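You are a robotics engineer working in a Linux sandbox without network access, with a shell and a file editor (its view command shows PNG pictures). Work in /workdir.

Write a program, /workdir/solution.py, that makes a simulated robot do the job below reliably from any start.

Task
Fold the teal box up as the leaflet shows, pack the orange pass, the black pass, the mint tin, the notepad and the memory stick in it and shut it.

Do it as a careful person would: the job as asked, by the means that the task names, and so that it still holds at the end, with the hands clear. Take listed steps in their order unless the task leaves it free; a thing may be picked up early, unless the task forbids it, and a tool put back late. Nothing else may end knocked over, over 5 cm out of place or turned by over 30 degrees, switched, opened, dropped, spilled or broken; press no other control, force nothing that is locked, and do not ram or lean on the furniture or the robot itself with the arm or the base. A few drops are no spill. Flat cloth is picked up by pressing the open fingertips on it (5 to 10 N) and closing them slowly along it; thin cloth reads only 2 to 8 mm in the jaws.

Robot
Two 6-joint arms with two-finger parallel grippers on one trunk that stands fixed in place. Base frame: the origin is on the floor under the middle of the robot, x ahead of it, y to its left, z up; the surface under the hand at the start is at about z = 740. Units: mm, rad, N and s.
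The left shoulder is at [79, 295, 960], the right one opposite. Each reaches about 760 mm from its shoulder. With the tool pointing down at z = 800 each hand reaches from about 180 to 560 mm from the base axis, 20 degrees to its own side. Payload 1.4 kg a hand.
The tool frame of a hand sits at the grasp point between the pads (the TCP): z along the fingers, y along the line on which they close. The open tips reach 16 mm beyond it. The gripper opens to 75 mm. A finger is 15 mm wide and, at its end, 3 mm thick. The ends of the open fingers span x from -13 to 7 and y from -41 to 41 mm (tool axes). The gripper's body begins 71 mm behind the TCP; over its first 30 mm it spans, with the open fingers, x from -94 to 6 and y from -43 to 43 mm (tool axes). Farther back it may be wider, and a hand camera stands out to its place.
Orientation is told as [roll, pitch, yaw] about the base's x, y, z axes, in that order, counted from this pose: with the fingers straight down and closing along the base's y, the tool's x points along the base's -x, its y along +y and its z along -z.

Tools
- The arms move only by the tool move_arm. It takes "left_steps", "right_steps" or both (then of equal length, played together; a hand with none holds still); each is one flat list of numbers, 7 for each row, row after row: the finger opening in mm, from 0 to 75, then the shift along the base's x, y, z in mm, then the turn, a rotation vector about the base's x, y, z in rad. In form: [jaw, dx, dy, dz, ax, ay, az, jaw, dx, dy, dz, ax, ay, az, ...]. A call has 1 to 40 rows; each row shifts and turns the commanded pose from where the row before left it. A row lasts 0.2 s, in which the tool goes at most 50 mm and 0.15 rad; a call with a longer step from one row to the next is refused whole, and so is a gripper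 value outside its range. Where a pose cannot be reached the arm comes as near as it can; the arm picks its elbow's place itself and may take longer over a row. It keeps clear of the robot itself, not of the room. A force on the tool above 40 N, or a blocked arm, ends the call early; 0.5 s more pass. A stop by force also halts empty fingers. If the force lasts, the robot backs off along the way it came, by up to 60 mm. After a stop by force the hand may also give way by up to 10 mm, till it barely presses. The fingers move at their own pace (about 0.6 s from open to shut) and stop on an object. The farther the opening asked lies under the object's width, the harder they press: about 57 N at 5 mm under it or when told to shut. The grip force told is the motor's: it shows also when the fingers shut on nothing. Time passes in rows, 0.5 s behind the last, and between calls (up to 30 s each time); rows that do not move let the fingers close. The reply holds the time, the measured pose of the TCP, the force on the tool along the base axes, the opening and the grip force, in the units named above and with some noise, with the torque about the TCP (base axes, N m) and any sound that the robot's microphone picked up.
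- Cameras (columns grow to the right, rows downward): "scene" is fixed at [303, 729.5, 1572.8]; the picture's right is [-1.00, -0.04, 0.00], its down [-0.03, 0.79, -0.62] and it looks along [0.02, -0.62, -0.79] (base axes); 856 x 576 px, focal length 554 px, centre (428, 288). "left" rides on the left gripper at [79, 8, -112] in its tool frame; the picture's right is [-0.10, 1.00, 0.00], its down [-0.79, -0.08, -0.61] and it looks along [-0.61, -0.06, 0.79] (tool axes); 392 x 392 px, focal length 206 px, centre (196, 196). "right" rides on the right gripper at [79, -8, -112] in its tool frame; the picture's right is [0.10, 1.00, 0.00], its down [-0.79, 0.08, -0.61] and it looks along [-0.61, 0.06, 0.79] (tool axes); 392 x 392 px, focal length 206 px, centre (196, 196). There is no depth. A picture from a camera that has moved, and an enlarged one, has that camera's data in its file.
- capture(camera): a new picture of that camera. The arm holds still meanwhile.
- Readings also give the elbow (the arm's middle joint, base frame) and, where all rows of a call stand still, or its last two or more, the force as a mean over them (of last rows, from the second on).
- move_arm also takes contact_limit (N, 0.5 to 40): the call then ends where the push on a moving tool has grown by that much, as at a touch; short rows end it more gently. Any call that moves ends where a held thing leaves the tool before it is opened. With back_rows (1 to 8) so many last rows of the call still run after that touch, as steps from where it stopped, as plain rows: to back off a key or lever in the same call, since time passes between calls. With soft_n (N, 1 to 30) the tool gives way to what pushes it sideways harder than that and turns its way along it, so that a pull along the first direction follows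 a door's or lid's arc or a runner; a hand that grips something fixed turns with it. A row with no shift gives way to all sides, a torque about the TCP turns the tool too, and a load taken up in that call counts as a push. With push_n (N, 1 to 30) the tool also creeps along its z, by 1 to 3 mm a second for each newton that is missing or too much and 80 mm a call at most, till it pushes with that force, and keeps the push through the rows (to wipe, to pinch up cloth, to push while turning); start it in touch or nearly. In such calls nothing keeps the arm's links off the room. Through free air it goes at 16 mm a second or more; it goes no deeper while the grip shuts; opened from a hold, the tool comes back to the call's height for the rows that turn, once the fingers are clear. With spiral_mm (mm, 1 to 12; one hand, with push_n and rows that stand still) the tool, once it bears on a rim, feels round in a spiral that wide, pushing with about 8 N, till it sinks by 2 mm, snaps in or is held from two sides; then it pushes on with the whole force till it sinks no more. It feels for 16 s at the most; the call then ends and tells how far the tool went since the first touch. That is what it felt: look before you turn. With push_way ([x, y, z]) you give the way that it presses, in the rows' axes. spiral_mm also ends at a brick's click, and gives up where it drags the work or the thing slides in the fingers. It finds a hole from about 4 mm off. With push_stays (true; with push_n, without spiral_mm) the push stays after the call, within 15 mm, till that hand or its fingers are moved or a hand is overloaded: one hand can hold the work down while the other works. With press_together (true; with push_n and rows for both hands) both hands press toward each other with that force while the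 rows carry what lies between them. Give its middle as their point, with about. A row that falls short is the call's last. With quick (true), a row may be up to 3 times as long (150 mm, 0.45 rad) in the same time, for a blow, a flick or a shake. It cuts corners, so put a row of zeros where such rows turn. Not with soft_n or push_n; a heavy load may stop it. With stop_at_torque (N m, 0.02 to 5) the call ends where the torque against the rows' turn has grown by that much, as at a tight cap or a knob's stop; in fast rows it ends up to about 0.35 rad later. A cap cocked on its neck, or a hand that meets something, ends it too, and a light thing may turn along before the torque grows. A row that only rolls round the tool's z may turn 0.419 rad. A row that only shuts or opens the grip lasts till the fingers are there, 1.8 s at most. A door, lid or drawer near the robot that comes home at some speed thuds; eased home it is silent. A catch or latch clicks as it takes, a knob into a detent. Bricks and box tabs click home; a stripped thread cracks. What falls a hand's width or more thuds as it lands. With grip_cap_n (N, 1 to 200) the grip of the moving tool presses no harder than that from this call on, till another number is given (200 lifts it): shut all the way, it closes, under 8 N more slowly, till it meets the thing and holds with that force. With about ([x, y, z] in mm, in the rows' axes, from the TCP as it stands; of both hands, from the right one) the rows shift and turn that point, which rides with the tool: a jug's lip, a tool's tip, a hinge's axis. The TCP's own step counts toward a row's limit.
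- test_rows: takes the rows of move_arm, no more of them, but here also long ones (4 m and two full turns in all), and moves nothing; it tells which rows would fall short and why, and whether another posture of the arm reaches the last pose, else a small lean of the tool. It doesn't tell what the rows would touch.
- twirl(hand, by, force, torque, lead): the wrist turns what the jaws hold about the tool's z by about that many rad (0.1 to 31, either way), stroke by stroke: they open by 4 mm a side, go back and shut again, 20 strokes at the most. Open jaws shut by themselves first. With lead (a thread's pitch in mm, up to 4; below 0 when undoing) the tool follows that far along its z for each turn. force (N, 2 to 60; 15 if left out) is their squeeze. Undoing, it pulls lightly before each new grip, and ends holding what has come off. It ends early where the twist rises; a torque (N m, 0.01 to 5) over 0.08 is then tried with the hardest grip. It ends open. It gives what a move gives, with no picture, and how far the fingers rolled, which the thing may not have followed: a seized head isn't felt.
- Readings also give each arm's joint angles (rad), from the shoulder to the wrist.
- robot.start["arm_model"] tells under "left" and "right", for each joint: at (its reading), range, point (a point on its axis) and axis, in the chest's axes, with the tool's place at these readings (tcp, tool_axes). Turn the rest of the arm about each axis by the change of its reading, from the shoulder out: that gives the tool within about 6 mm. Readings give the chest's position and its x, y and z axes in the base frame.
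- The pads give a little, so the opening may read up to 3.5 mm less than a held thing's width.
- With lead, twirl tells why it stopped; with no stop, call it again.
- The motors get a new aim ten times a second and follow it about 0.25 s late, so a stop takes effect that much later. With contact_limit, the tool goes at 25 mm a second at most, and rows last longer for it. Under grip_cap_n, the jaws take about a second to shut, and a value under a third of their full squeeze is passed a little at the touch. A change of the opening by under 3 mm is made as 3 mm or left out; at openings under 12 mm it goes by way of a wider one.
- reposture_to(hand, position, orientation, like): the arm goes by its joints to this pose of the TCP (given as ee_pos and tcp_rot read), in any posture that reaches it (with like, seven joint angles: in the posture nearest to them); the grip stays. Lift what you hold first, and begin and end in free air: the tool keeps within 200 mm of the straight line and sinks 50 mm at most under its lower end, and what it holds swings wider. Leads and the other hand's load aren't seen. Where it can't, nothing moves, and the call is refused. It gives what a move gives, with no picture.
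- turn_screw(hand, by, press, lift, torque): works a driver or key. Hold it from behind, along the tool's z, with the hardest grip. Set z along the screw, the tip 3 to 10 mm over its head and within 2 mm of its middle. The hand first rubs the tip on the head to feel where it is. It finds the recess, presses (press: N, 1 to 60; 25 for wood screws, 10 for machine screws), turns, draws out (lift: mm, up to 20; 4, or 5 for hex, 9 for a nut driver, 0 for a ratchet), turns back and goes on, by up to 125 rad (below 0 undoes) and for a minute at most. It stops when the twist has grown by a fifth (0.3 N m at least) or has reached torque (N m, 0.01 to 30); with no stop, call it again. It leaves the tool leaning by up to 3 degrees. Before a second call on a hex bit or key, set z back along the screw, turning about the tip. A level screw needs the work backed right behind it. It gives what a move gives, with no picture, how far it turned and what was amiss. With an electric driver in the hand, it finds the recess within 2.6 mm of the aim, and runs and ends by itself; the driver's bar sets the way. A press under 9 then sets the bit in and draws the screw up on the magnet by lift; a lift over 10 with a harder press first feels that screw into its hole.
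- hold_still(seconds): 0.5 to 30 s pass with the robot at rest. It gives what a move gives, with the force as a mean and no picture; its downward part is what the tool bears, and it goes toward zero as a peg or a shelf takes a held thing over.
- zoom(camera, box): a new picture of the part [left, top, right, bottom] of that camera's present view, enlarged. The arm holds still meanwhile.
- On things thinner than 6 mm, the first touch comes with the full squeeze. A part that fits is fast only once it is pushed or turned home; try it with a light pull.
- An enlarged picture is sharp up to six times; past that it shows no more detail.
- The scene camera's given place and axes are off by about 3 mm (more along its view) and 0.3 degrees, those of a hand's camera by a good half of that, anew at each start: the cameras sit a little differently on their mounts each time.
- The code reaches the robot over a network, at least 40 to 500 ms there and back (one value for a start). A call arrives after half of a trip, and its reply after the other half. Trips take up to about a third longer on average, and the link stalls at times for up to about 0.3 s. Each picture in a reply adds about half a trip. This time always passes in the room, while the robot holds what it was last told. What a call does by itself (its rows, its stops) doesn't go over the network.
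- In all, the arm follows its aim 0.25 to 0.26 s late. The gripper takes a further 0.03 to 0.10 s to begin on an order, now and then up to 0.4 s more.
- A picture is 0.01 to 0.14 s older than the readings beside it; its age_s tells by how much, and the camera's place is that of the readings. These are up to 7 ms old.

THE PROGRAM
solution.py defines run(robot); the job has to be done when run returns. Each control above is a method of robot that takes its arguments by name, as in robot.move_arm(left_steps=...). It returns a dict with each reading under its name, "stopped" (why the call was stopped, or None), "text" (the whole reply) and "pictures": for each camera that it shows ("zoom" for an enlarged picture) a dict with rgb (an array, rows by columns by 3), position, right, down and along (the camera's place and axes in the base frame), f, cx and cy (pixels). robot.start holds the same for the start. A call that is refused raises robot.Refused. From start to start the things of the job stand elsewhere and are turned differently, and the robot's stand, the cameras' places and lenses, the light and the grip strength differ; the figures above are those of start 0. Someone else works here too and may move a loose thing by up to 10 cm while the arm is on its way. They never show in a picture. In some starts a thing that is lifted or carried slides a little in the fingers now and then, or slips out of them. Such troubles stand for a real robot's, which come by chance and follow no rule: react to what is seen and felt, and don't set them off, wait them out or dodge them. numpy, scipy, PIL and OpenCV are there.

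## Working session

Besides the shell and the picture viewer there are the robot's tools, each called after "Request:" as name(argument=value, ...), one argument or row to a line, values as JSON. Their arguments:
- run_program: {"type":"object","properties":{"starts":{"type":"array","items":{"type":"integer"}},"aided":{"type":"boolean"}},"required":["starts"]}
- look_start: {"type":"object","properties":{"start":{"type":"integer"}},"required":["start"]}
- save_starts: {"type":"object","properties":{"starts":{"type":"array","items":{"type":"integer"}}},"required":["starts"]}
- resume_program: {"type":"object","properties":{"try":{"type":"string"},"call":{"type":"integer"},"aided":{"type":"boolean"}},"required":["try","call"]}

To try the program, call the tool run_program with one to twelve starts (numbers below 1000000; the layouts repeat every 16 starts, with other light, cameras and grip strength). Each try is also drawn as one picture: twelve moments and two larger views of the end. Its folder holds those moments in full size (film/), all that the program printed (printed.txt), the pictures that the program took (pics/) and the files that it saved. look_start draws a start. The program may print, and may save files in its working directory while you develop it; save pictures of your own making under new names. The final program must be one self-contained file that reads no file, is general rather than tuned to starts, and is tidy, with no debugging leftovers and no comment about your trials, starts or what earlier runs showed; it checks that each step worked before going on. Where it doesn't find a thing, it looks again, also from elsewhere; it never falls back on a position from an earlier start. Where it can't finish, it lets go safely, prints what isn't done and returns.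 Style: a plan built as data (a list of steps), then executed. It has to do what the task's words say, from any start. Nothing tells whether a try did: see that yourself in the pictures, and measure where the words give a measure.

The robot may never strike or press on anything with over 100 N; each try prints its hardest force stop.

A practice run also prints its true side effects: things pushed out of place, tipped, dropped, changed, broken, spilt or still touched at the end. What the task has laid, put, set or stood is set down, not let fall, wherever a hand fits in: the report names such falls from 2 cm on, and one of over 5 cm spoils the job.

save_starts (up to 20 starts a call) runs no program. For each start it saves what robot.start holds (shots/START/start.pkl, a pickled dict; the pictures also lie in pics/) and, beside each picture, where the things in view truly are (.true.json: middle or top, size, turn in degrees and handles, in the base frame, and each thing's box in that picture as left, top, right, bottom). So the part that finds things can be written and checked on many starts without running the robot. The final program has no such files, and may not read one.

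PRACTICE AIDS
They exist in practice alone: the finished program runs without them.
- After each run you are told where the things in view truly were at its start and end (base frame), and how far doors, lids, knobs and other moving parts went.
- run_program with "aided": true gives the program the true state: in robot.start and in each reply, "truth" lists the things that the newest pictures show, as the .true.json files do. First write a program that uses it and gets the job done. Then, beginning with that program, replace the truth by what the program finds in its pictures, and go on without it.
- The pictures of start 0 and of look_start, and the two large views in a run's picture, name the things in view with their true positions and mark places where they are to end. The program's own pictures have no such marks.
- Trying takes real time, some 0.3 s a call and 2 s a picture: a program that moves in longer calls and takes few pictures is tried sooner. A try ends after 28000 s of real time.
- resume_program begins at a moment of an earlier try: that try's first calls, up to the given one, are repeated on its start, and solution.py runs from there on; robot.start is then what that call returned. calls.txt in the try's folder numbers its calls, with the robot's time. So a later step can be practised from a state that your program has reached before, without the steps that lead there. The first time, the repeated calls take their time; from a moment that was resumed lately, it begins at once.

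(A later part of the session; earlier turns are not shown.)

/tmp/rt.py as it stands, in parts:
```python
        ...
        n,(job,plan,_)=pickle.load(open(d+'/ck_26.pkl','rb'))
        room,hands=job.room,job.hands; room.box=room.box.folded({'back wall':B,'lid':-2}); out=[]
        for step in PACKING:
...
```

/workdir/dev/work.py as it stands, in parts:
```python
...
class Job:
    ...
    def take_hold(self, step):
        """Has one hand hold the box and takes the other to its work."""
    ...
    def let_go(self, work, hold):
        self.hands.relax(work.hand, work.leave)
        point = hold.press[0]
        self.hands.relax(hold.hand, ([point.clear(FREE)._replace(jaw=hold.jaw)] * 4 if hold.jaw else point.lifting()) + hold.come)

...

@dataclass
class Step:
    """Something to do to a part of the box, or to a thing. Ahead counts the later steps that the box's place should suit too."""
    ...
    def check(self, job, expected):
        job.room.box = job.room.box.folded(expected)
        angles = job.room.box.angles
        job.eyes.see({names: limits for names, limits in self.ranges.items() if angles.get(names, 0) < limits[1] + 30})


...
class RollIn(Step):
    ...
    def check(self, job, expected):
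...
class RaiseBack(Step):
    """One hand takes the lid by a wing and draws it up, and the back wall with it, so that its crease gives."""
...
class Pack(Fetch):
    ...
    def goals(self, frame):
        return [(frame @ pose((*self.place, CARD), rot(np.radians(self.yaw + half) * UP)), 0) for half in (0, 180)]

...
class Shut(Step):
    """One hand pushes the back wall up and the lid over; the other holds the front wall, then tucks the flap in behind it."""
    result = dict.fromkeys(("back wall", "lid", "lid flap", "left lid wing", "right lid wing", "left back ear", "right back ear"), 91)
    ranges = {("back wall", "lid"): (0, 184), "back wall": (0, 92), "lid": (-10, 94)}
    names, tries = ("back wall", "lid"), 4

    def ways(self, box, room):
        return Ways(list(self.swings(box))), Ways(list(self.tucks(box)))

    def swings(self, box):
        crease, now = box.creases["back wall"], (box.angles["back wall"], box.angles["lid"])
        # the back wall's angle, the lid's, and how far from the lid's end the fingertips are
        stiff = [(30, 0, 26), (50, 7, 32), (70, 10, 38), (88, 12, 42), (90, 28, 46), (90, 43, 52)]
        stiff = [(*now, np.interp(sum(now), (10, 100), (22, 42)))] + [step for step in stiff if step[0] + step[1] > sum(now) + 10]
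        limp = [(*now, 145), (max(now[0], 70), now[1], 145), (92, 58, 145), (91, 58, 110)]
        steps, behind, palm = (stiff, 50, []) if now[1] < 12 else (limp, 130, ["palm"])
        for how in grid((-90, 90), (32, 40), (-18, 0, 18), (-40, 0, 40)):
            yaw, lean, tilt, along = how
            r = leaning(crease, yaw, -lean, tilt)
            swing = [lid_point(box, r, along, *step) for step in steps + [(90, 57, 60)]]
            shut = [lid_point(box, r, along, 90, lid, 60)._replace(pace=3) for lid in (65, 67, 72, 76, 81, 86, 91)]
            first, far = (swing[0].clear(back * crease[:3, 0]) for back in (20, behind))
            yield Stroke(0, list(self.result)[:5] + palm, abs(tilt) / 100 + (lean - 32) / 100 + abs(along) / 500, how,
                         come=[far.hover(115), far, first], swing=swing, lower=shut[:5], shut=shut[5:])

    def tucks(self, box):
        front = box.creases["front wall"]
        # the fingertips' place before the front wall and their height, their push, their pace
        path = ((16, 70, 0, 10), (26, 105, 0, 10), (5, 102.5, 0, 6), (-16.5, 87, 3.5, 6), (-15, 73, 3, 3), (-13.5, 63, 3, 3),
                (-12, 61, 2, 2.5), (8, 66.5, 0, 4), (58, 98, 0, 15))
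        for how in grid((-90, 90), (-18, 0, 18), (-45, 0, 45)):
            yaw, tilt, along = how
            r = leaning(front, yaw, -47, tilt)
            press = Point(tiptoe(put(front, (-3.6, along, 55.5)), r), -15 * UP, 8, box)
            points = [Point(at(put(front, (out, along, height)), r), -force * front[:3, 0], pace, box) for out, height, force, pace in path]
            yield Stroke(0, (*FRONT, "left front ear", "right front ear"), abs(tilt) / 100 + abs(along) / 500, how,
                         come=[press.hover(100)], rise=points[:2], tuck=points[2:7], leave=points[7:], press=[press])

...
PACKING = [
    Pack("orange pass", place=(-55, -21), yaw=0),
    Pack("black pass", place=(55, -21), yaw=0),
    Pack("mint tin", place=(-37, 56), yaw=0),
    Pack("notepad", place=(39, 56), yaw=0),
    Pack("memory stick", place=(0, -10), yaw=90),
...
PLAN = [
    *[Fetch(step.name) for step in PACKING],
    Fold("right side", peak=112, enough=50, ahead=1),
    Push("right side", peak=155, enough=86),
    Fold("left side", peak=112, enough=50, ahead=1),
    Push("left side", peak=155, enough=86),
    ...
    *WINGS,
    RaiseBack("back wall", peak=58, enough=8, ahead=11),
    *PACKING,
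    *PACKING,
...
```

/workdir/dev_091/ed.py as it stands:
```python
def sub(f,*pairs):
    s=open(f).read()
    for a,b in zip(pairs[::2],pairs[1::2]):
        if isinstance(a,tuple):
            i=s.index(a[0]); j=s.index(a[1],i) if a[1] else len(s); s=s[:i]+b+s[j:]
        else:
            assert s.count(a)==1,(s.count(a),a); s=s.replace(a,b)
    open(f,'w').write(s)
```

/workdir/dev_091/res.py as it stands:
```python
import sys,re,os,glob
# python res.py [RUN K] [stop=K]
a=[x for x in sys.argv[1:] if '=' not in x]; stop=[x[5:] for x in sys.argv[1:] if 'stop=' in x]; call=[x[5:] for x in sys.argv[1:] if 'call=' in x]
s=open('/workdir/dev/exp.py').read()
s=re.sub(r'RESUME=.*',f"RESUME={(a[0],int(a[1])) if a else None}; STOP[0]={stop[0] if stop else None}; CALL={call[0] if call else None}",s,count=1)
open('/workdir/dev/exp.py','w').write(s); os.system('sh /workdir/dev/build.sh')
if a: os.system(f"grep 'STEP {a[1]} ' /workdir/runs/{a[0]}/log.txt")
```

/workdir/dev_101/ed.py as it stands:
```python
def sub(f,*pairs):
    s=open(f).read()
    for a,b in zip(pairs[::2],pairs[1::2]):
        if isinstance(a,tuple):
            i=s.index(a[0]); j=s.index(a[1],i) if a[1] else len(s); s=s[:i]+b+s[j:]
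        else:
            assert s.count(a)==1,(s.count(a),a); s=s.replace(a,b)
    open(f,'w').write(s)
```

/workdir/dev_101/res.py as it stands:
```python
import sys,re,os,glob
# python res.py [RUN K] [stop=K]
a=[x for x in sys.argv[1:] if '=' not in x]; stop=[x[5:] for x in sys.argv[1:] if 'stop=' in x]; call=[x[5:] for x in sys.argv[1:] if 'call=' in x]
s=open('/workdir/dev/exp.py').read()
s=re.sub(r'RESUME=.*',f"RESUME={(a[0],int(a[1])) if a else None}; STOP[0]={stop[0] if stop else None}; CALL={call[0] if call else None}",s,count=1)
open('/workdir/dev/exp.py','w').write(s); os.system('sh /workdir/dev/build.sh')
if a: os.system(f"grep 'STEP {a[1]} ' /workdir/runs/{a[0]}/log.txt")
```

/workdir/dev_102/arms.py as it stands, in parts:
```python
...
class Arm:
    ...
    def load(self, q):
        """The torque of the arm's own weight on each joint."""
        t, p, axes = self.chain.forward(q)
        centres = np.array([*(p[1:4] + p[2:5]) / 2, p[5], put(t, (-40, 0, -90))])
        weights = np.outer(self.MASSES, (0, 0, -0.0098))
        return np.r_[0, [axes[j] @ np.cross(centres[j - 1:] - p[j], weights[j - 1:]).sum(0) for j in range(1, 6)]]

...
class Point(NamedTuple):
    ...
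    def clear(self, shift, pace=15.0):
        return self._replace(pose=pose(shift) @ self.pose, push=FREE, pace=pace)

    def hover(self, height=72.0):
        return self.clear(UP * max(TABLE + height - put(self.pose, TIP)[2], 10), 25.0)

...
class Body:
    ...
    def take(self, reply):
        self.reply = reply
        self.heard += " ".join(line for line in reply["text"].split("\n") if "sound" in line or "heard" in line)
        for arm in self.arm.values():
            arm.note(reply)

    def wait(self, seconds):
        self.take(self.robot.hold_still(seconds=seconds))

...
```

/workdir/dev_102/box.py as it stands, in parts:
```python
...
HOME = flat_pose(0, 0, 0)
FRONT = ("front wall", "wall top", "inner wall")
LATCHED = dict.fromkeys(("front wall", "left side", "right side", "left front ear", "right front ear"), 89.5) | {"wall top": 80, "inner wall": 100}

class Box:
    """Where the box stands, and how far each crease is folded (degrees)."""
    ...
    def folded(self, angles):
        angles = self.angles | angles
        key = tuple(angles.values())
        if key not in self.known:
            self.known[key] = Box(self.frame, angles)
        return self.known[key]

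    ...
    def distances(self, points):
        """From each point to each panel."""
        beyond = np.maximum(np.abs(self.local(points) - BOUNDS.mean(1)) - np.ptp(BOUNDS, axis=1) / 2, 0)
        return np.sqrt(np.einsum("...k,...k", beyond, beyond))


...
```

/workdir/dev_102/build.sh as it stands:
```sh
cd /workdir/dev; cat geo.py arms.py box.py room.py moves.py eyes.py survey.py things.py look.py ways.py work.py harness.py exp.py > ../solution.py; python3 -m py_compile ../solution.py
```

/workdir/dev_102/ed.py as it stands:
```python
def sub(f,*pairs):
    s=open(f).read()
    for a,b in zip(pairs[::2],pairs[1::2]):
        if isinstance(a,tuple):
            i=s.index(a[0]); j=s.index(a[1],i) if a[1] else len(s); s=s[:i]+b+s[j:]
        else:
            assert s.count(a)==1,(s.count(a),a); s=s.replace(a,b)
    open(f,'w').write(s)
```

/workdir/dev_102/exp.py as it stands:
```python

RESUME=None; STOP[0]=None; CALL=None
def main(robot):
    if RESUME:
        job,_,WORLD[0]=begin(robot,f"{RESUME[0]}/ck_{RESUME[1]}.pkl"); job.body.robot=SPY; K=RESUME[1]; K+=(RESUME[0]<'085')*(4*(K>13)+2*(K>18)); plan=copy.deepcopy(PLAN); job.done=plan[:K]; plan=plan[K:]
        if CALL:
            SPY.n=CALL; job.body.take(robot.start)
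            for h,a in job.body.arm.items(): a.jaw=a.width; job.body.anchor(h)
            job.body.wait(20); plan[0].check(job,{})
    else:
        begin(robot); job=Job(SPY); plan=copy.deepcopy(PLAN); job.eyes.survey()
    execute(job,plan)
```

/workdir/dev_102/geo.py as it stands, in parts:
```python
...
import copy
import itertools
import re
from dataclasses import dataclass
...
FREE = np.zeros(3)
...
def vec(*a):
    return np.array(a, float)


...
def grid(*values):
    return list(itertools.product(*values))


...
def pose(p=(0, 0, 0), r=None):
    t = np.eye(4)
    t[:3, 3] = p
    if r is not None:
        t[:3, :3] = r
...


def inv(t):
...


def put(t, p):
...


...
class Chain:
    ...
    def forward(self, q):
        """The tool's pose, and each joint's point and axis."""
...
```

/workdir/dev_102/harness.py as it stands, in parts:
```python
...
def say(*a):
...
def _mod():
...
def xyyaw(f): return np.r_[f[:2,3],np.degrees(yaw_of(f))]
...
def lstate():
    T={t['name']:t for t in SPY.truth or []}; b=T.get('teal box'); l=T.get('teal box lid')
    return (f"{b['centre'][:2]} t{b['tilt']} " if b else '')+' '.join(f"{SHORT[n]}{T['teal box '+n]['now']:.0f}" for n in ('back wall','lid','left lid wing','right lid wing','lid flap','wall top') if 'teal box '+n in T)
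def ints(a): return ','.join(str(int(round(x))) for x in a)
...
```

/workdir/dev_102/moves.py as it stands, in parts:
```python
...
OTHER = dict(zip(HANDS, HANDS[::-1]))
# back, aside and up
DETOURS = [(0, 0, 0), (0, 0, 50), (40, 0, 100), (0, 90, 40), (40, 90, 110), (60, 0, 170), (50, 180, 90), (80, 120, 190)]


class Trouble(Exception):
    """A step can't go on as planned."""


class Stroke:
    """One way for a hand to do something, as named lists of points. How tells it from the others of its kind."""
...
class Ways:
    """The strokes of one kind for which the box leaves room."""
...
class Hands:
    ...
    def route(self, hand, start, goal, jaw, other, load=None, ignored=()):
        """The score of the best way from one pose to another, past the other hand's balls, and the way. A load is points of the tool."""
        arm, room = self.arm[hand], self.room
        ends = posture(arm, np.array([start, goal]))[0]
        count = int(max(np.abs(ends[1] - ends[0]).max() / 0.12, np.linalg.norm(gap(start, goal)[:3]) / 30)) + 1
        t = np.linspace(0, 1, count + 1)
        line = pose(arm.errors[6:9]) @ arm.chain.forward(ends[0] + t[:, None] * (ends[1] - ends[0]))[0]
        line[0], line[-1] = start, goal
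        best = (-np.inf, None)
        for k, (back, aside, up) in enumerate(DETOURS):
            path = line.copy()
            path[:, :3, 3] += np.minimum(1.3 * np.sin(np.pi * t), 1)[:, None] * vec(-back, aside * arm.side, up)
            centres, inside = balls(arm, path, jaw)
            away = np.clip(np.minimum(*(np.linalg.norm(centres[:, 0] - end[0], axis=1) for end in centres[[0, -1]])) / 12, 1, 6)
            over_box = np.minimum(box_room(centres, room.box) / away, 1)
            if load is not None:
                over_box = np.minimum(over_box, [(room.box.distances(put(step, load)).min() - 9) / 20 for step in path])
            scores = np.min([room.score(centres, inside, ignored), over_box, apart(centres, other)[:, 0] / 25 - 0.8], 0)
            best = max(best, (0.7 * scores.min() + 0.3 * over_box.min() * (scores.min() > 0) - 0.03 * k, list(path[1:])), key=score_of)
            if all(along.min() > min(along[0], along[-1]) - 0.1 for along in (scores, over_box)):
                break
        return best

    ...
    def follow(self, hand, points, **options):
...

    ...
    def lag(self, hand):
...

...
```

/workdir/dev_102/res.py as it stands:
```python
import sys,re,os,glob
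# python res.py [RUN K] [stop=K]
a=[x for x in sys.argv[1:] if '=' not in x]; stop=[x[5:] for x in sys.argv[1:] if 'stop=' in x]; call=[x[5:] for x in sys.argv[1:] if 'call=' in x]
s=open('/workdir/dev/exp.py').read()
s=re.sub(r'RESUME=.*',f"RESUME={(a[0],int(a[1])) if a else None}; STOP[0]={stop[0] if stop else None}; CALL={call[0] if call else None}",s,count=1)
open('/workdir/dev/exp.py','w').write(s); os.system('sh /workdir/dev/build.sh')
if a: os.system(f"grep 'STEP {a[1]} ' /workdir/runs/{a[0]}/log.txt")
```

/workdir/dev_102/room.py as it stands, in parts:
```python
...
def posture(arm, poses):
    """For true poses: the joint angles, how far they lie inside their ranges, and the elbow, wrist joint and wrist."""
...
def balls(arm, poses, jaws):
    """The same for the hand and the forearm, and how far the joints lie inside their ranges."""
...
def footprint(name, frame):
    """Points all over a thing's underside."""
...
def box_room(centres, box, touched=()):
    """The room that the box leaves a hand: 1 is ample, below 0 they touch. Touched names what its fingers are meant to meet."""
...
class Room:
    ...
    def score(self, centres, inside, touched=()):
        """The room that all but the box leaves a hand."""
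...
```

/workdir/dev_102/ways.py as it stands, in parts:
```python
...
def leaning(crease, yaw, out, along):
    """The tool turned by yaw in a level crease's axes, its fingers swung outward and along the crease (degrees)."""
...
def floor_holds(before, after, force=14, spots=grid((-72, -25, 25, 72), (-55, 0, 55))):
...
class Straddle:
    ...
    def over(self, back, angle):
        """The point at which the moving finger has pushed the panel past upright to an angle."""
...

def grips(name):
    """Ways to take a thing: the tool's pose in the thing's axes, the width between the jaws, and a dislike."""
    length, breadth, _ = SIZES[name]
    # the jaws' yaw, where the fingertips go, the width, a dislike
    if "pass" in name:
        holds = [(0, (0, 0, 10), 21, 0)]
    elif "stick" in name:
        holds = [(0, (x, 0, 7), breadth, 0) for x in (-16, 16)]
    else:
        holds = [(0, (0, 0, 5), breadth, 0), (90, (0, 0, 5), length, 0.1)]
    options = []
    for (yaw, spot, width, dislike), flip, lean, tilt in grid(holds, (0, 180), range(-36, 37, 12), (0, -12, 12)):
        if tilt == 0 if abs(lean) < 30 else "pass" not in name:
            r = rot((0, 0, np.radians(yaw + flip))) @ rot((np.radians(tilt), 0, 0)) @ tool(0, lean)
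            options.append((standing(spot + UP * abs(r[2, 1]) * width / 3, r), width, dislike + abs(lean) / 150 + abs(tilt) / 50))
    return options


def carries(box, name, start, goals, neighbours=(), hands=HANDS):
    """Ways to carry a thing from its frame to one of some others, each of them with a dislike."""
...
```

```bash
cd /workdir/dev; cp -r /workdir/dev /workdir/dev_104; cat > /tmp/e.py <<'EOF'
from ed import sub
sub('moves.py',
 ("        t = np.linspace(0, 1, count + 1)\n", "            path[:, :3, 3] += np.minimum"),
 """        t = np.linspace(0, 1, count + 1)
        evenly, steeply = t, np.sin(np.pi / 2 * t) ** 2
        best = (-np.inf, None)
        for share, (k, (back, aside, up)) in grid((evenly, steeply), enumerate(DETOURS)):
            path = pose(arm.errors[6:9]) @ arm.chain.forward(ends[0] + share[:, None] * (ends[1] - ends[0]))[0]
            path[0], path[-1] = start, goal
""")
sub('ways.py',
 "def grips(name):", '''def lid_path(box):
    """The back wall's angle, the lid's, and how far from the lid's end the fingertips are, as a finger pushes a straight lid over."""
    now = box.angles["back wall"], box.angles["lid"]
    steps = [(30, 0, 26), (50, 7, 32), (70, 10, 38), (88, 12, 42), (90, 28, 46), (90, 43, 52)]
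    return [(*now, np.interp(sum(now), (10, 100), (22, 42)))] + [step for step in steps if step[0] + step[1] > sum(now) + 10]


def lid_pushes(box, steps, behind=50):
    """Ways to push the lid through some steps: a dislike, how, what gives the point for a step, and the points before and on the lid."""
    crease = box.creases["back wall"]
    for how in grid((-90, 90), (32, 40), (-18, 0, 18), (-40, 0, 40)):
        yaw, lean, tilt, along = how
        point = functools.partial(lid_point, box, leaning(crease, yaw, -lean, tilt), along)
        swing = [point(*step) for step in steps]
        first, far = (swing[0].clear(back * crease[:3, 0]) for back in (20, behind))
        yield abs(tilt) / 100 + (lean - 32) / 100 + abs(along) / 500, how, point, [far.hover(115), far, first], swing


def grips(name):''')
sub('geo.py', "import itertools\n", "import functools\nimport itertools\n")
sub('work.py',
 "@dataclass\nclass Fetch:", '''class StandBack(Step):
    """One hand pushes the lid till the back wall stands upright, and keeps it there a while; the other holds the box down."""
    result = {"back wall": 42, "lid": 0}
    ranges = {"back wall": (10, 70), "lid": (-10, 20)}

    def ways(self, box, room):
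        strokes = []
        for dislike, how, _, come, swing in lid_pushes(box, lid_path(box)[:-2]):
            strokes.append(Stroke(0, LID, dislike, how, come=come, swing=swing, leave=[point.clear(FREE, 10) for point in (come + swing)[::-1]]))
        return Ways(strokes), floor_holds(box, swing[-1].box, 20, grid((-60, 0, 60), (-35, 0)))

    def do(self, job):
        work, hold = job.take_hold(self)
        job.hands.follow(work.hand, work.swing)
        job.body.wait(5)
        say("  stood", lstate(), job.hands.lag(work.hand).round())
        job.let_go(work, hold)
        self.check(job, self.result)


@dataclass
class Fetch:''',
 """    result = dict.fromkeys(("back wall", "lid", "lid flap", "left lid wing", "right lid wing", "left back ear", "right back ear"), 91)""",
 """    result = dict.fromkeys((*LID, "left back ear", "right back ear"), 91)""",
 ("        crease, now = box.creases[\"back wall\"], (box.angles", "    def tucks(self, box):"),
 '''        back, lid = box.angles["back wall"], box.angles["lid"]
        bent = [(back, lid, 145), (max(back, 70), lid, 145), (92, 58, 145), (91, 58, 110)]
        steps, behind, palm = (lid_path(box), 50, ()) if lid < 12 else (bent, 130, ("palm",))
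        for dislike, how, point, come, swing in lid_pushes(box, steps + [(90, 57, 60)], behind):
            shut = [point(90, angle, 60)._replace(pace=3) for angle in (65, 67, 72, 76, 81, 86, 91)]
            yield Stroke(0, LID + palm, dislike, how, come=come, swing=swing, lower=shut[:5], shut=shut[5:])

''',
 """    RaiseBack("back wall", peak=58, enough=8, ahead=11),\n""", """    RaiseBack("back wall", peak=58, enough=8, ahead=12),\n    StandBack("back wall", enough=28),\n""")
sub('box.py', "LATCHED =", 'LID = ("back wall", "lid", "lid flap", "left lid wing", "right lid wing")\nLATCHED =')
sub('harness.py', """    return (f"{b['centre'][:2]} t{b['tilt']} " if b else '')+' '.join(""", """    return (f"{b['centre'][:2]} t{b['tilt']} " if b else '')+(f"pz{l['pivot']} " if l and 'teal box back wall' not in T else '')+' '.join(""")
sub('exp.py', "K+=(RESUME[0]<'085')*(4*(K>13)+2*(K>18)); ", "")
EOF
./py /tmp/e.py; sed -i 's/^        room,hands=job.room,job.hands;/        room,hands=job.room,job.hands; t0=time.process_time();/' /tmp/rt.py; ./py /tmp/rt.py 44
```

```text
80  44  r 0.99/ 0.73 h120  r 0.92/ 0.68 h118  l 1.00/ 0.37 h241  l 0.83/ 0.53 h239  l 0.92/ 0.47 h239
81  44  r 1.00/ 0.75 h120  r 0.84/ 0.65 h119  l 1.00/ 0.38 h239  l 1.00/ 0.04 h261  l 0.92/ 0.36 h243
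82  44  r 1.00/ 0.74 h120  r 0.84/ 0.64 h122  l 1.00/-0.23 h262  l 0.71/ 0.22 h245  l 0.92/ 0.46 h239
83  44  r 1.00/ 0.73 h120  r 0.84/ 0.63 h123  l 0.93/ 0.29 h268  l 0.80/ 0.51 h243  l 0.92/ 0.69 h239
84  44  r 1.00/ 0.75 h120  r 0.92/ 0.69 h122  l 1.00/ 0.38 h241  l 0.86/-0.32 h 85  l 0.92/ 0.57 h240
85  44  r 0.51/ 0.68 h118  r 0.92/ 0.68 h120  l 0.68/ 0.14 h245  l 0.64/ 0.12 h241  l 0.84/ 0.70 h242
86  44  r 1.00/ 0.73 h120  none               l 0.92/ 0.55 h244  l 1.00/-0.21 h241  l 0.92/ 0.39 h243
88  44  r 1.00/ 0.73 h122  r 0.10/ 0.57 h126  l 1.00/ 0.26 h244  l 0.80/ 0.40 h239  l 0.92/ 0.61 h241
90  44  r 0.39/ 0.14 h259  r 0.63/-0.10 h124  l 0.64/ 0.77 h116  l 0.84/ 0.85 h127  l 1.00/ 0.97 h122
92  44  r 1.00/ 0.73 h118  r 0.92/ 0.68 h120  l 1.00/ 0.18 h241  l 0.80/ 0.50 h247  l 0.92/ 0.49 h238
94  44  r-0.02/ 0.55 h130  r 0.84/ 0.63 h119  l 0.92/ 0.40 h248  l 0.84/ 0.17 h244  l 0.92/ 0.57 h241
95  44  r 1.00/ 0.74 h119  r 0.92/ 0.69 h120  l 1.00/ 0.24 h239  l 0.91/-0.24 h260  l 0.92/ 0.46 h238
```

```bash
cd /workdir/dev; cat > /tmp/rt2.py <<'EOF'
import sys,glob,pickle,os
os.chdir('/workdir/dev')
exec(''.join(open(n+'.py').read()+'\n' for n in 'geo arms box room moves eyes survey things look ways work harness'.split()))
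_mod()
np.set_printoptions(precision=1,suppress=True,linewidth=200)
for s,name in ((84,'notepad'),(82,'mint tin'),(92,'mint tin'),(90,'black pass')):
    n,(job,plan,_)=pickle.load(open(f'/workdir/runs/101_start{s}/ck_26.pkl','rb'))
    room,hands=job.room,job.hands; room.box=room.box.folded({'back wall':42,'lid':-2})
    step=[p for p in PACKING if p.name==name][0]; goals=step.goals(room.box.frame)
    sc,(w,)=hands.best(carries(room.box,name,room.things[name],goals),None,np.eye(4))
    arm=hands.arm[w.hand]; take=w.take[0]; start,goal=take.hover(36).pose,w.over[0].pose; load=put(inv(take.pose),footprint(name,room.things[name]))
    ends=posture(arm,np.array([start,goal]))[0]; print(s,name,xyyaw(room.box.frame),start[:3,3],goal[:3,3]); print(np.degrees(ends))
    t=np.linspace(0,1,15); share=np.sin(np.pi/2*t)**2
    path=pose(arm.errors[6:9])@arm.chain.forward(ends[0]+share[:,None]*(ends[1]-ends[0]))[0]
    path[:,:3,3]+=np.minimum(1.3*np.sin(np.pi*t),1)[:,None]*vec(-60,0,170)
    c,ins=balls(arm,path,w.how[0])
    print(' inside',ins/.3,'\n room',room.score(c,ins,[name]),'\n box',box_room(c,room.box),'\n load',np.array([room.box.distances(put(p,load)).min() for p in path]).round())
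print(np.degrees(arm.chain.range).T)
EOF
./py /tmp/rt2.py
```

```text
84 notepad [396.6 -15.  -20.7] [518.7 413.7 792. ] [452.9  23.6 841. ]
[[-16.4  60.7  56.   63.3  90.   27.6]
 [ 41.6  54.4  56.6  69.   90.  -69.1]]
 inside [ 1.   1.2  0.9  0.5  0.1  0.  -0.  -0.1 -0.2 -0.4 -0.5 -0.1  0.3  0.8  1. ] 
 room [ 1.   1.2  0.9  0.5  0.1  0.  -0.  -0.1 -0.2 -0.4 -0.5 -0.1  0.3  0.8  1. ] 
 box [ 5.9  6.8  7.9  8.7  8.1  6.6  6.2  6.8  7.   8.4 10.7 11.4  9.7  7.7  5.7] 
 load [191. 155. 122.  96.  83.  58.  38.  40.  46.  72. 108. 129. 109.  77.  29.]
82 mint tin [354.2 -67.8  -7.8] [526.8 320.  792. ] [325.1  -7.3 841. ]
[[ -7.2  58.7  60.   61.3  90.   75.3]
 [ 52.4  44.   75.6  60.4  90.  -45.3]]
 inside [ 1.2  1.2  0.8  0.4  0.1  0.  -0.  -0.1 -0.2 -0.2 -0.3  0.1  0.5  1.   1.5] 
 room [ 1.2  1.2  0.8  0.4  0.1  0.  -0.  -0.1 -0.2 -0.2 -0.3  0.1  0.5  1.   1.5] 
 box [ 3.1  3.9  5.3  6.8  6.2  5.6  6.4  6.5  7.5  9.2 11.2 11.7  9.7  7.7  5.7] 
 load [166. 129.  88.  58.  38.  28.  33.  43.  63.  89. 117. 112.  91.  62.  29.]
92 mint tin [363.3 -68.1  -1.4] [419.2 508.7 792. ] [327.7 -11.2 841. ]
[[-25.6  46.6  82.3  51.1  90.  -51.1]
 [ 53.3  43.1  76.6  60.3  90.  -38.1]]
 inside [ 2.2  1.8  1.4  0.9  0.5  0.5  0.4  0.3  0.2  0.1 -0.   0.3  0.7  1.2  1.6] 
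 room [ 2.2  1.8  1.4  0.9  0.5  0.5  0.4  0.3  0.2  0.1 -0.   0.3  0.7  1.2  1.6] 
 box [15.5 15.  14.3 13.3 11.7  8.9  7.   6.5  6.9  8.  10.3 11.1  9.3  7.5  5.7] 
 load [300. 277. 250. 219. 185. 138.  90.  45.  44.  57.  93. 101.  84.  60.  28.]
90 black pass [346.2 100.3 169.5] [ 547.4 -259.   791.7] [299.2 130.3 840.7]
[[   5.6   55.4   64.8   56.2   78.5  -72.6]
 [  62.5   55.5   53.4   74.7   78.5 -107.3]]
 inside [ 1.5  1.6  1.2  0.8  0.3  0.2  0.  -0.2 -0.5 -0.8 -1.6 -0.7 -0.1  0.4  0.7] 
 room [ 1.5  1.6  1.2  0.8  0.3  0.2  0.  -0.2 -0.5 -0.8 -1.6 -0.7 -0.1  0.4  0.7] 
 box [ 6.6  5.5  5.1  6.   6.6  6.5  7.6  9.6 11.5 11.1  9.6 10.5 11.1  9.4  6. ] 
 load [155. 115.  75.  47.  33.  31.  41.  71. 107. 143. 154. 139. 113.  68.  24.]
[[-148.  -88.    2.  -88.    2. -118.]
 [ 173.  118.  175.   88.  178.  118.]]
```

```bash
cd /workdir/dev; cat > /tmp/e.py <<'EOF'
from ed import sub
sub('moves.py',
 ("# back, aside and up\n", "\n\nclass Trouble"),
 """# back, aside and up, and how far the shoulder lifts the whole arm (rad)
DETOURS = [(0, 0, 0, 0), (0, 0, 50, 0), (40, 0, 100, 0), (0, 90, 40, 0), (40, 90, 110, 0), (60, 0, 170, 0), (50, 180, 90, 0),
           (80, 120, 190, 0), (0, 0, 20, 0.3), (0, 0, 30, 0.4)]
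""",
 ("        evenly, steeply = t,", "            centres, inside = balls(arm, path, jaw)"),
 """        arch = np.minimum(1.3 * np.sin(np.pi * t), 1)[:, None]
        best = (-np.inf, None)
        for k, (back, aside, up, lift) in enumerate(DETOURS):
            share = np.sin(np.pi / 2 * t) ** 2 if lift else t
            path = pose(arm.errors[6:9]) @ arm.chain.forward(ends[0] + share[:, None] * (ends[1] - ends[0]) - arch * (0, lift, 0, 0, 0, 0))
            path[0], path[-1] = start, goal
            path[:, :3, 3] += arch * vec(-back, aside * arm.side, up)
""")
EOF
./py /tmp/e.py; sed -n '/def route/,/return best/p' moves.py; ./py /tmp/rt.py 44
```

```text
    def route(self, hand, start, goal, jaw, other, load=None, ignored=()):
        """The score of the best way from one pose to another, past the other hand's balls, and the way. A load is points of the tool."""
        arm, room = self.arm[hand], self.room
        ends = posture(arm, np.array([start, goal]))[0]
        count = int(max(np.abs(ends[1] - ends[0]).max() / 0.12, np.linalg.norm(gap(start, goal)[:3]) / 30)) + 1
        t = np.linspace(0, 1, count + 1)
        arch = np.minimum(1.3 * np.sin(np.pi * t), 1)[:, None]
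        best = (-np.inf, None)
        for k, (back, aside, up, lift) in enumerate(DETOURS):
            share = np.sin(np.pi / 2 * t) ** 2 if lift else t
            path = pose(arm.errors[6:9]) @ arm.chain.forward(ends[0] + share[:, None] * (ends[1] - ends[0]) - arch * (0, lift, 0, 0, 0, 0))
            path[0], path[-1] = start, goal
            path[:, :3, 3] += arch * vec(-back, aside * arm.side, up)
            centres, inside = balls(arm, path, jaw)
            away = np.clip(np.minimum(*(np.linalg.norm(centres[:, 0] - end[0], axis=1) for end in centres[[0, -1]])) / 12, 1, 6)
            over_box = np.minimum(box_room(centres, room.box) / away, 1)
            if load is not None:
                over_box = np.minimum(over_box, [(room.box.distances(put(step, load)).min() - 9) / 20 for step in path])
            scores = np.min([room.score(centres, inside, ignored), over_box, apart(centres, other)[:, 0] / 25 - 0.8], 0)
            best = max(best, (0.7 * scores.min() + 0.3 * over_box.min() * (scores.min() > 0) - 0.03 * k, list(path[1:])), key=score_of)
            if all(along.min() > min(along[0], along[-1]) - 0.1 for along in (scores, over_box)):
                break
        return bestTraceback (most recent call last):
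  File "/tmp/rt.py", line 15, in <module>
    r,path=hands.route(w.hand,take.hover(36).pose,w.over[0].pose,w.how[0],balls(hands.arm[o],hands.park[o],75)[0],put(inv(take.pose),footprint(name,room.things[name])),[name])
           ~~~~~~~~~~~^^^^^^^^^^^^^^^^^^^^^^^^^^^^^^^^^^^^^^^^^^^^^^^^^^^^^^^^^^^^^^^^^^^^^^^^^^^^^^^^^^^^^^^^^^^^^^^^^^^^^^^^^^^^^^^^^^^^^^^^^^^^^^^^^^^^^^^^^^^^^^^^^^^^^^^^^
  File "<string>", line 763, in route
ValueError: setting an array element with a sequence. The requested array has an inhomogeneous shape after 2 dimensions. The detected shape was (3, 21) + inhomogeneous part.
```

```bash
cd /workdir/dev; cat > /tmp/e.py <<'EOF'
from ed import sub
sub('moves.py', "arch * (0, lift, 0, 0, 0, 0))\n", "arch * (0, lift, 0, 0, 0, 0))[0]\n")
EOF
./py /tmp/e.py;  ./py /tmp/rt.py 44
```

```text
80  44  r 0.99/ 0.73 h120  r 0.92/ 0.68 h118  l 1.00/ 0.37 h241  l 0.83/ 0.60 h279  l 0.92/ 0.66 h277
81  44  r 1.00/ 0.75 h120  r 0.84/ 0.65 h119  l 1.00/ 0.38 h239  l 1.00/ 0.66 h275  l 0.92/ 0.73 h275
82  44  r 1.00/ 0.74 h120  r 0.84/ 0.64 h122  l 1.00/ 0.55 h270  l 0.71/ 0.26 h279  l 0.92/ 0.73 h284
83  44  r 1.00/ 0.73 h120  r 0.84/ 0.63 h123  l 0.93/ 0.25 h265  l 0.80/ 0.51 h243  l 0.92/ 0.73 h284
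84  44  r 1.00/ 0.75 h120  r 0.92/ 0.69 h122  l 1.00/ 0.68 h264  l 0.86/ 0.18 h283  l 0.92/ 0.73 h278
85  44  r 0.51/ 0.68 h118  r 0.92/ 0.68 h120  l 0.68/ 0.65 h266  l 0.64/ 0.48 h237  l 0.84/ 0.68 h282
86  44  r 1.00/ 0.73 h120  none               l 0.92/ 0.55 h244  l 1.00/ 0.67 h228  l 0.92/ 0.74 h226
88  44  r 1.00/ 0.73 h122  r 0.10/ 0.57 h126  l 1.00/ 0.26 h244  l 0.80/ 0.57 h286  l 0.92/ 0.73 h281
90  44  r 0.39/ 0.32 h231  r 0.63/ 0.34 h237  l 0.64/ 0.77 h116  l 0.84/ 0.85 h127  l 1.00/ 0.97 h122
92  44  r 1.00/ 0.73 h118  r 0.92/ 0.68 h120  l 1.00/ 0.66 h267  l 0.80/ 0.61 h273  l 0.92/ 0.73 h280
94  44  r-0.02/ 0.55 h130  r 0.84/ 0.63 h119  l 0.92/ 0.59 h269  l 0.84/ 0.60 h285  l 0.92/ 0.73 h279
95  44  r 1.00/ 0.74 h119  r 0.92/ 0.69 h120  l 1.00/ 0.24 h239  l 0.91/ 0.51 h277  l 0.92/ 0.73 h276
```

```bash
cd /workdir/dev; cat > /tmp/sb.py <<'EOF'
import sys,glob,pickle,os
os.chdir('/workdir/dev')
exec(''.join(open(n+'.py').read()+'\n' for n in 'geo arms box room moves eyes survey things look ways work harness'.split()))
_mod()
for d in sorted(glob.glob('/workdir/runs/101_start*')):
    n,(job,plan,_)=pickle.load(open(d+'/ck_26.pkl','rb')); room,hands=job.room,job.hands; out=[]
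    for step,ang in ((PLAN[26],{}),(PLAN[-1],{'back wall':42,'lid':0})):
        s,st=hands.best(*step.ways(Box(HOME,room.box.angles|ang),room),room.box.frame@inv(HOME))
        out+=[round(s,2),*[f"{x.hand[0]}{x.how}" for x in st]]
    print(d[-2:],*out)
EOF
./py /tmp/sb.py; python res.py; cat sm.py
```

```text
80 0.96 l(-90, 32, 0, 0) r(0, -35, 45, 18, 45) 1.0 l(-90, 32, 0, 0) r(90, 0, 0)
81 0.77 l(-90, 32, -18, 0) r(0, -35, 45, 18, 45) 0.82 l(-90, 32, -18, 0) r(90, 0, 0)
82 0.9 l(-90, 32, 0, 0) r(0, -35, 45, 18, 45) 1.0 l(-90, 32, 0, 0) r(90, 0, 0)
83 0.96 l(-90, 32, 0, 0) r(0, -35, 45, 18, 45) 1.0 l(-90, 32, 0, 0) r(90, 0, 0)
84 0.7 l(-90, 32, -18, 40) r(0, -35, 45, 18, 45) 0.73 l(-90, 32, -18, 0) r(90, 0, 45)
85 0.96 l(-90, 32, 0, 0) r(-60, -35, 0, 0, 0) 1.0 l(-90, 32, 0, 0) r(90, 0, 0)
86 0.77 l(-90, 32, -18, 0) r(0, -35, 90, 18, 90) 0.82 l(-90, 32, -18, 0) r(90, 0, 0)
88 0.93 l(-90, 32, 0, 0) r(0, -35, 45, 18, 45) 1.0 l(-90, 32, 0, 0) r(90, 0, 0)
90 0.92 r(90, 32, 0, 40) l(60, -35, 180, 0, 0) 1.0 r(90, 32, 0, 0) l(-90, 0, 0)
92 0.96 l(-90, 32, 0, 0) r(0, -35, 45, 18, 45) 1.0 l(-90, 32, 0, 0) r(90, 0, 0)
94 0.77 l(-90, 32, -18, 0) r(0, -35, 45, 18, 45) 0.82 l(-90, 32, -18, 0) r(90, 0, 0)
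95 0.96 l(-90, 32, 0, 0) r(0, -35, 45, 18, 45) 1.0 l(-90, 32, 0, 0) r(90, 0, 0)
import sys,glob,re
# compact summary of runs: python sm.py 077
for d in sorted(glob.glob(f'/workdir/runs/{sys.argv[1]}*'),key=lambda d:int(d.split('start')[1])):
    L=open(d+'/log.txt').read().split('\n'); out=[]; cur=None; last=''
    for l in L:
        m=re.match(r'\[\d+\] STEP (\d+) (\w+) (.*) t ',l)
        if m:
            if cur and cur[1]: out.append(cur[0]+':'+cur[1]+last)
            cur=[m[1],'']; last=''; continue
        w=l.split()[1:2]
        if not w or not cur: continue
        c={'slide':'s','lift':'l','bend':'b','push':'p','front':'f','roll':'r','seat':'.','carry':'c','drag':'D','swing':'w','TROUBLE':'!','STOP':'X'}.get(w[0],'')
        if w[0]=='route' and float(l.split()[-1])<-0.05: c='R'
        cur[1]+=c
        m=re.search(r'[A-Za-z]+-?\d+~\d+(\((-?\d+)\)!?)?',l)
        if w[0]=='see' and m and cur[1][-1:] in 'lbpfw' : last=(m[2] or '?')+('!' if m[0][-1]=='!' else '')
    if cur: out.append(cur[0]+':'+cur[1]+last)
    print(d.split('start')[1],*out,'|',*[l[:90] for l in L if re.match(r'[\w.]+(Error|Trouble|Refused)',l)],L[-2].split('END')[-1])
```

```bash
cd /workdir; ls; ls dev; wc -l dev/*.py solution.py; ls runs | tail -15
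```

```text
__pycache__
dev
dev_089
dev_091
dev_101
dev_102
dev_104
dev_mid
dev_old
pics
runs
shots
solution.py
solution_102.py
start0
arms.py
box.py
build.sh
calls.py
dry.py
ed.py
ends.py
exp.py
exp_070_tuck.py
exp_base.py
eyes.py
fb.py
final.py
geo.py
harness.py
lay.py
lg.sh
load.py
look.py
maps.py
moves.py
pics.py
py
res.py
room.py
setmain.py
sheet.py
sm.py
survey.py
t.py
things.py
tools.py
tr.py
tx.py
vt.py
vw.py
ways.py
work.py
   227 dev/arms.py
    93 dev/box.py
    14 dev/calls.py
    39 dev/dry.py
     8 dev/ed.py
    10 dev/ends.py
    12 dev/exp.py
    44 dev/exp_070_tuck.py
    12 dev/exp_base.py
   214 dev/eyes.py
     8 dev/fb.py
    39 dev/final.py
   181 dev/geo.py
   101 dev/harness.py
    24 dev/lay.py
    18 dev/load.py
   190 dev/look.py
    14 dev/maps.py
   204 dev/moves.py
    13 dev/pics.py
     7 dev/res.py
   129 dev/room.py
     5 dev/setmain.py
     9 dev/sheet.py
    18 dev/sm.py
    93 dev/survey.py
    13 dev/t.py
    76 dev/things.py
    17 dev/tools.py
    12 dev/tr.py
     6 dev/tx.py
    52 dev/vt.py
    11 dev/vw.py
   192 dev/ways.py
   733 dev/work.py
  2445 solution.py
  5283 total
101_start95
102_start200
102_start201
102_start202
102_start203
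102_start204
102_start205
102_start206
102_start207
102_start208
102_start209
102_start210
102_start211
103_start207
104_start207
```

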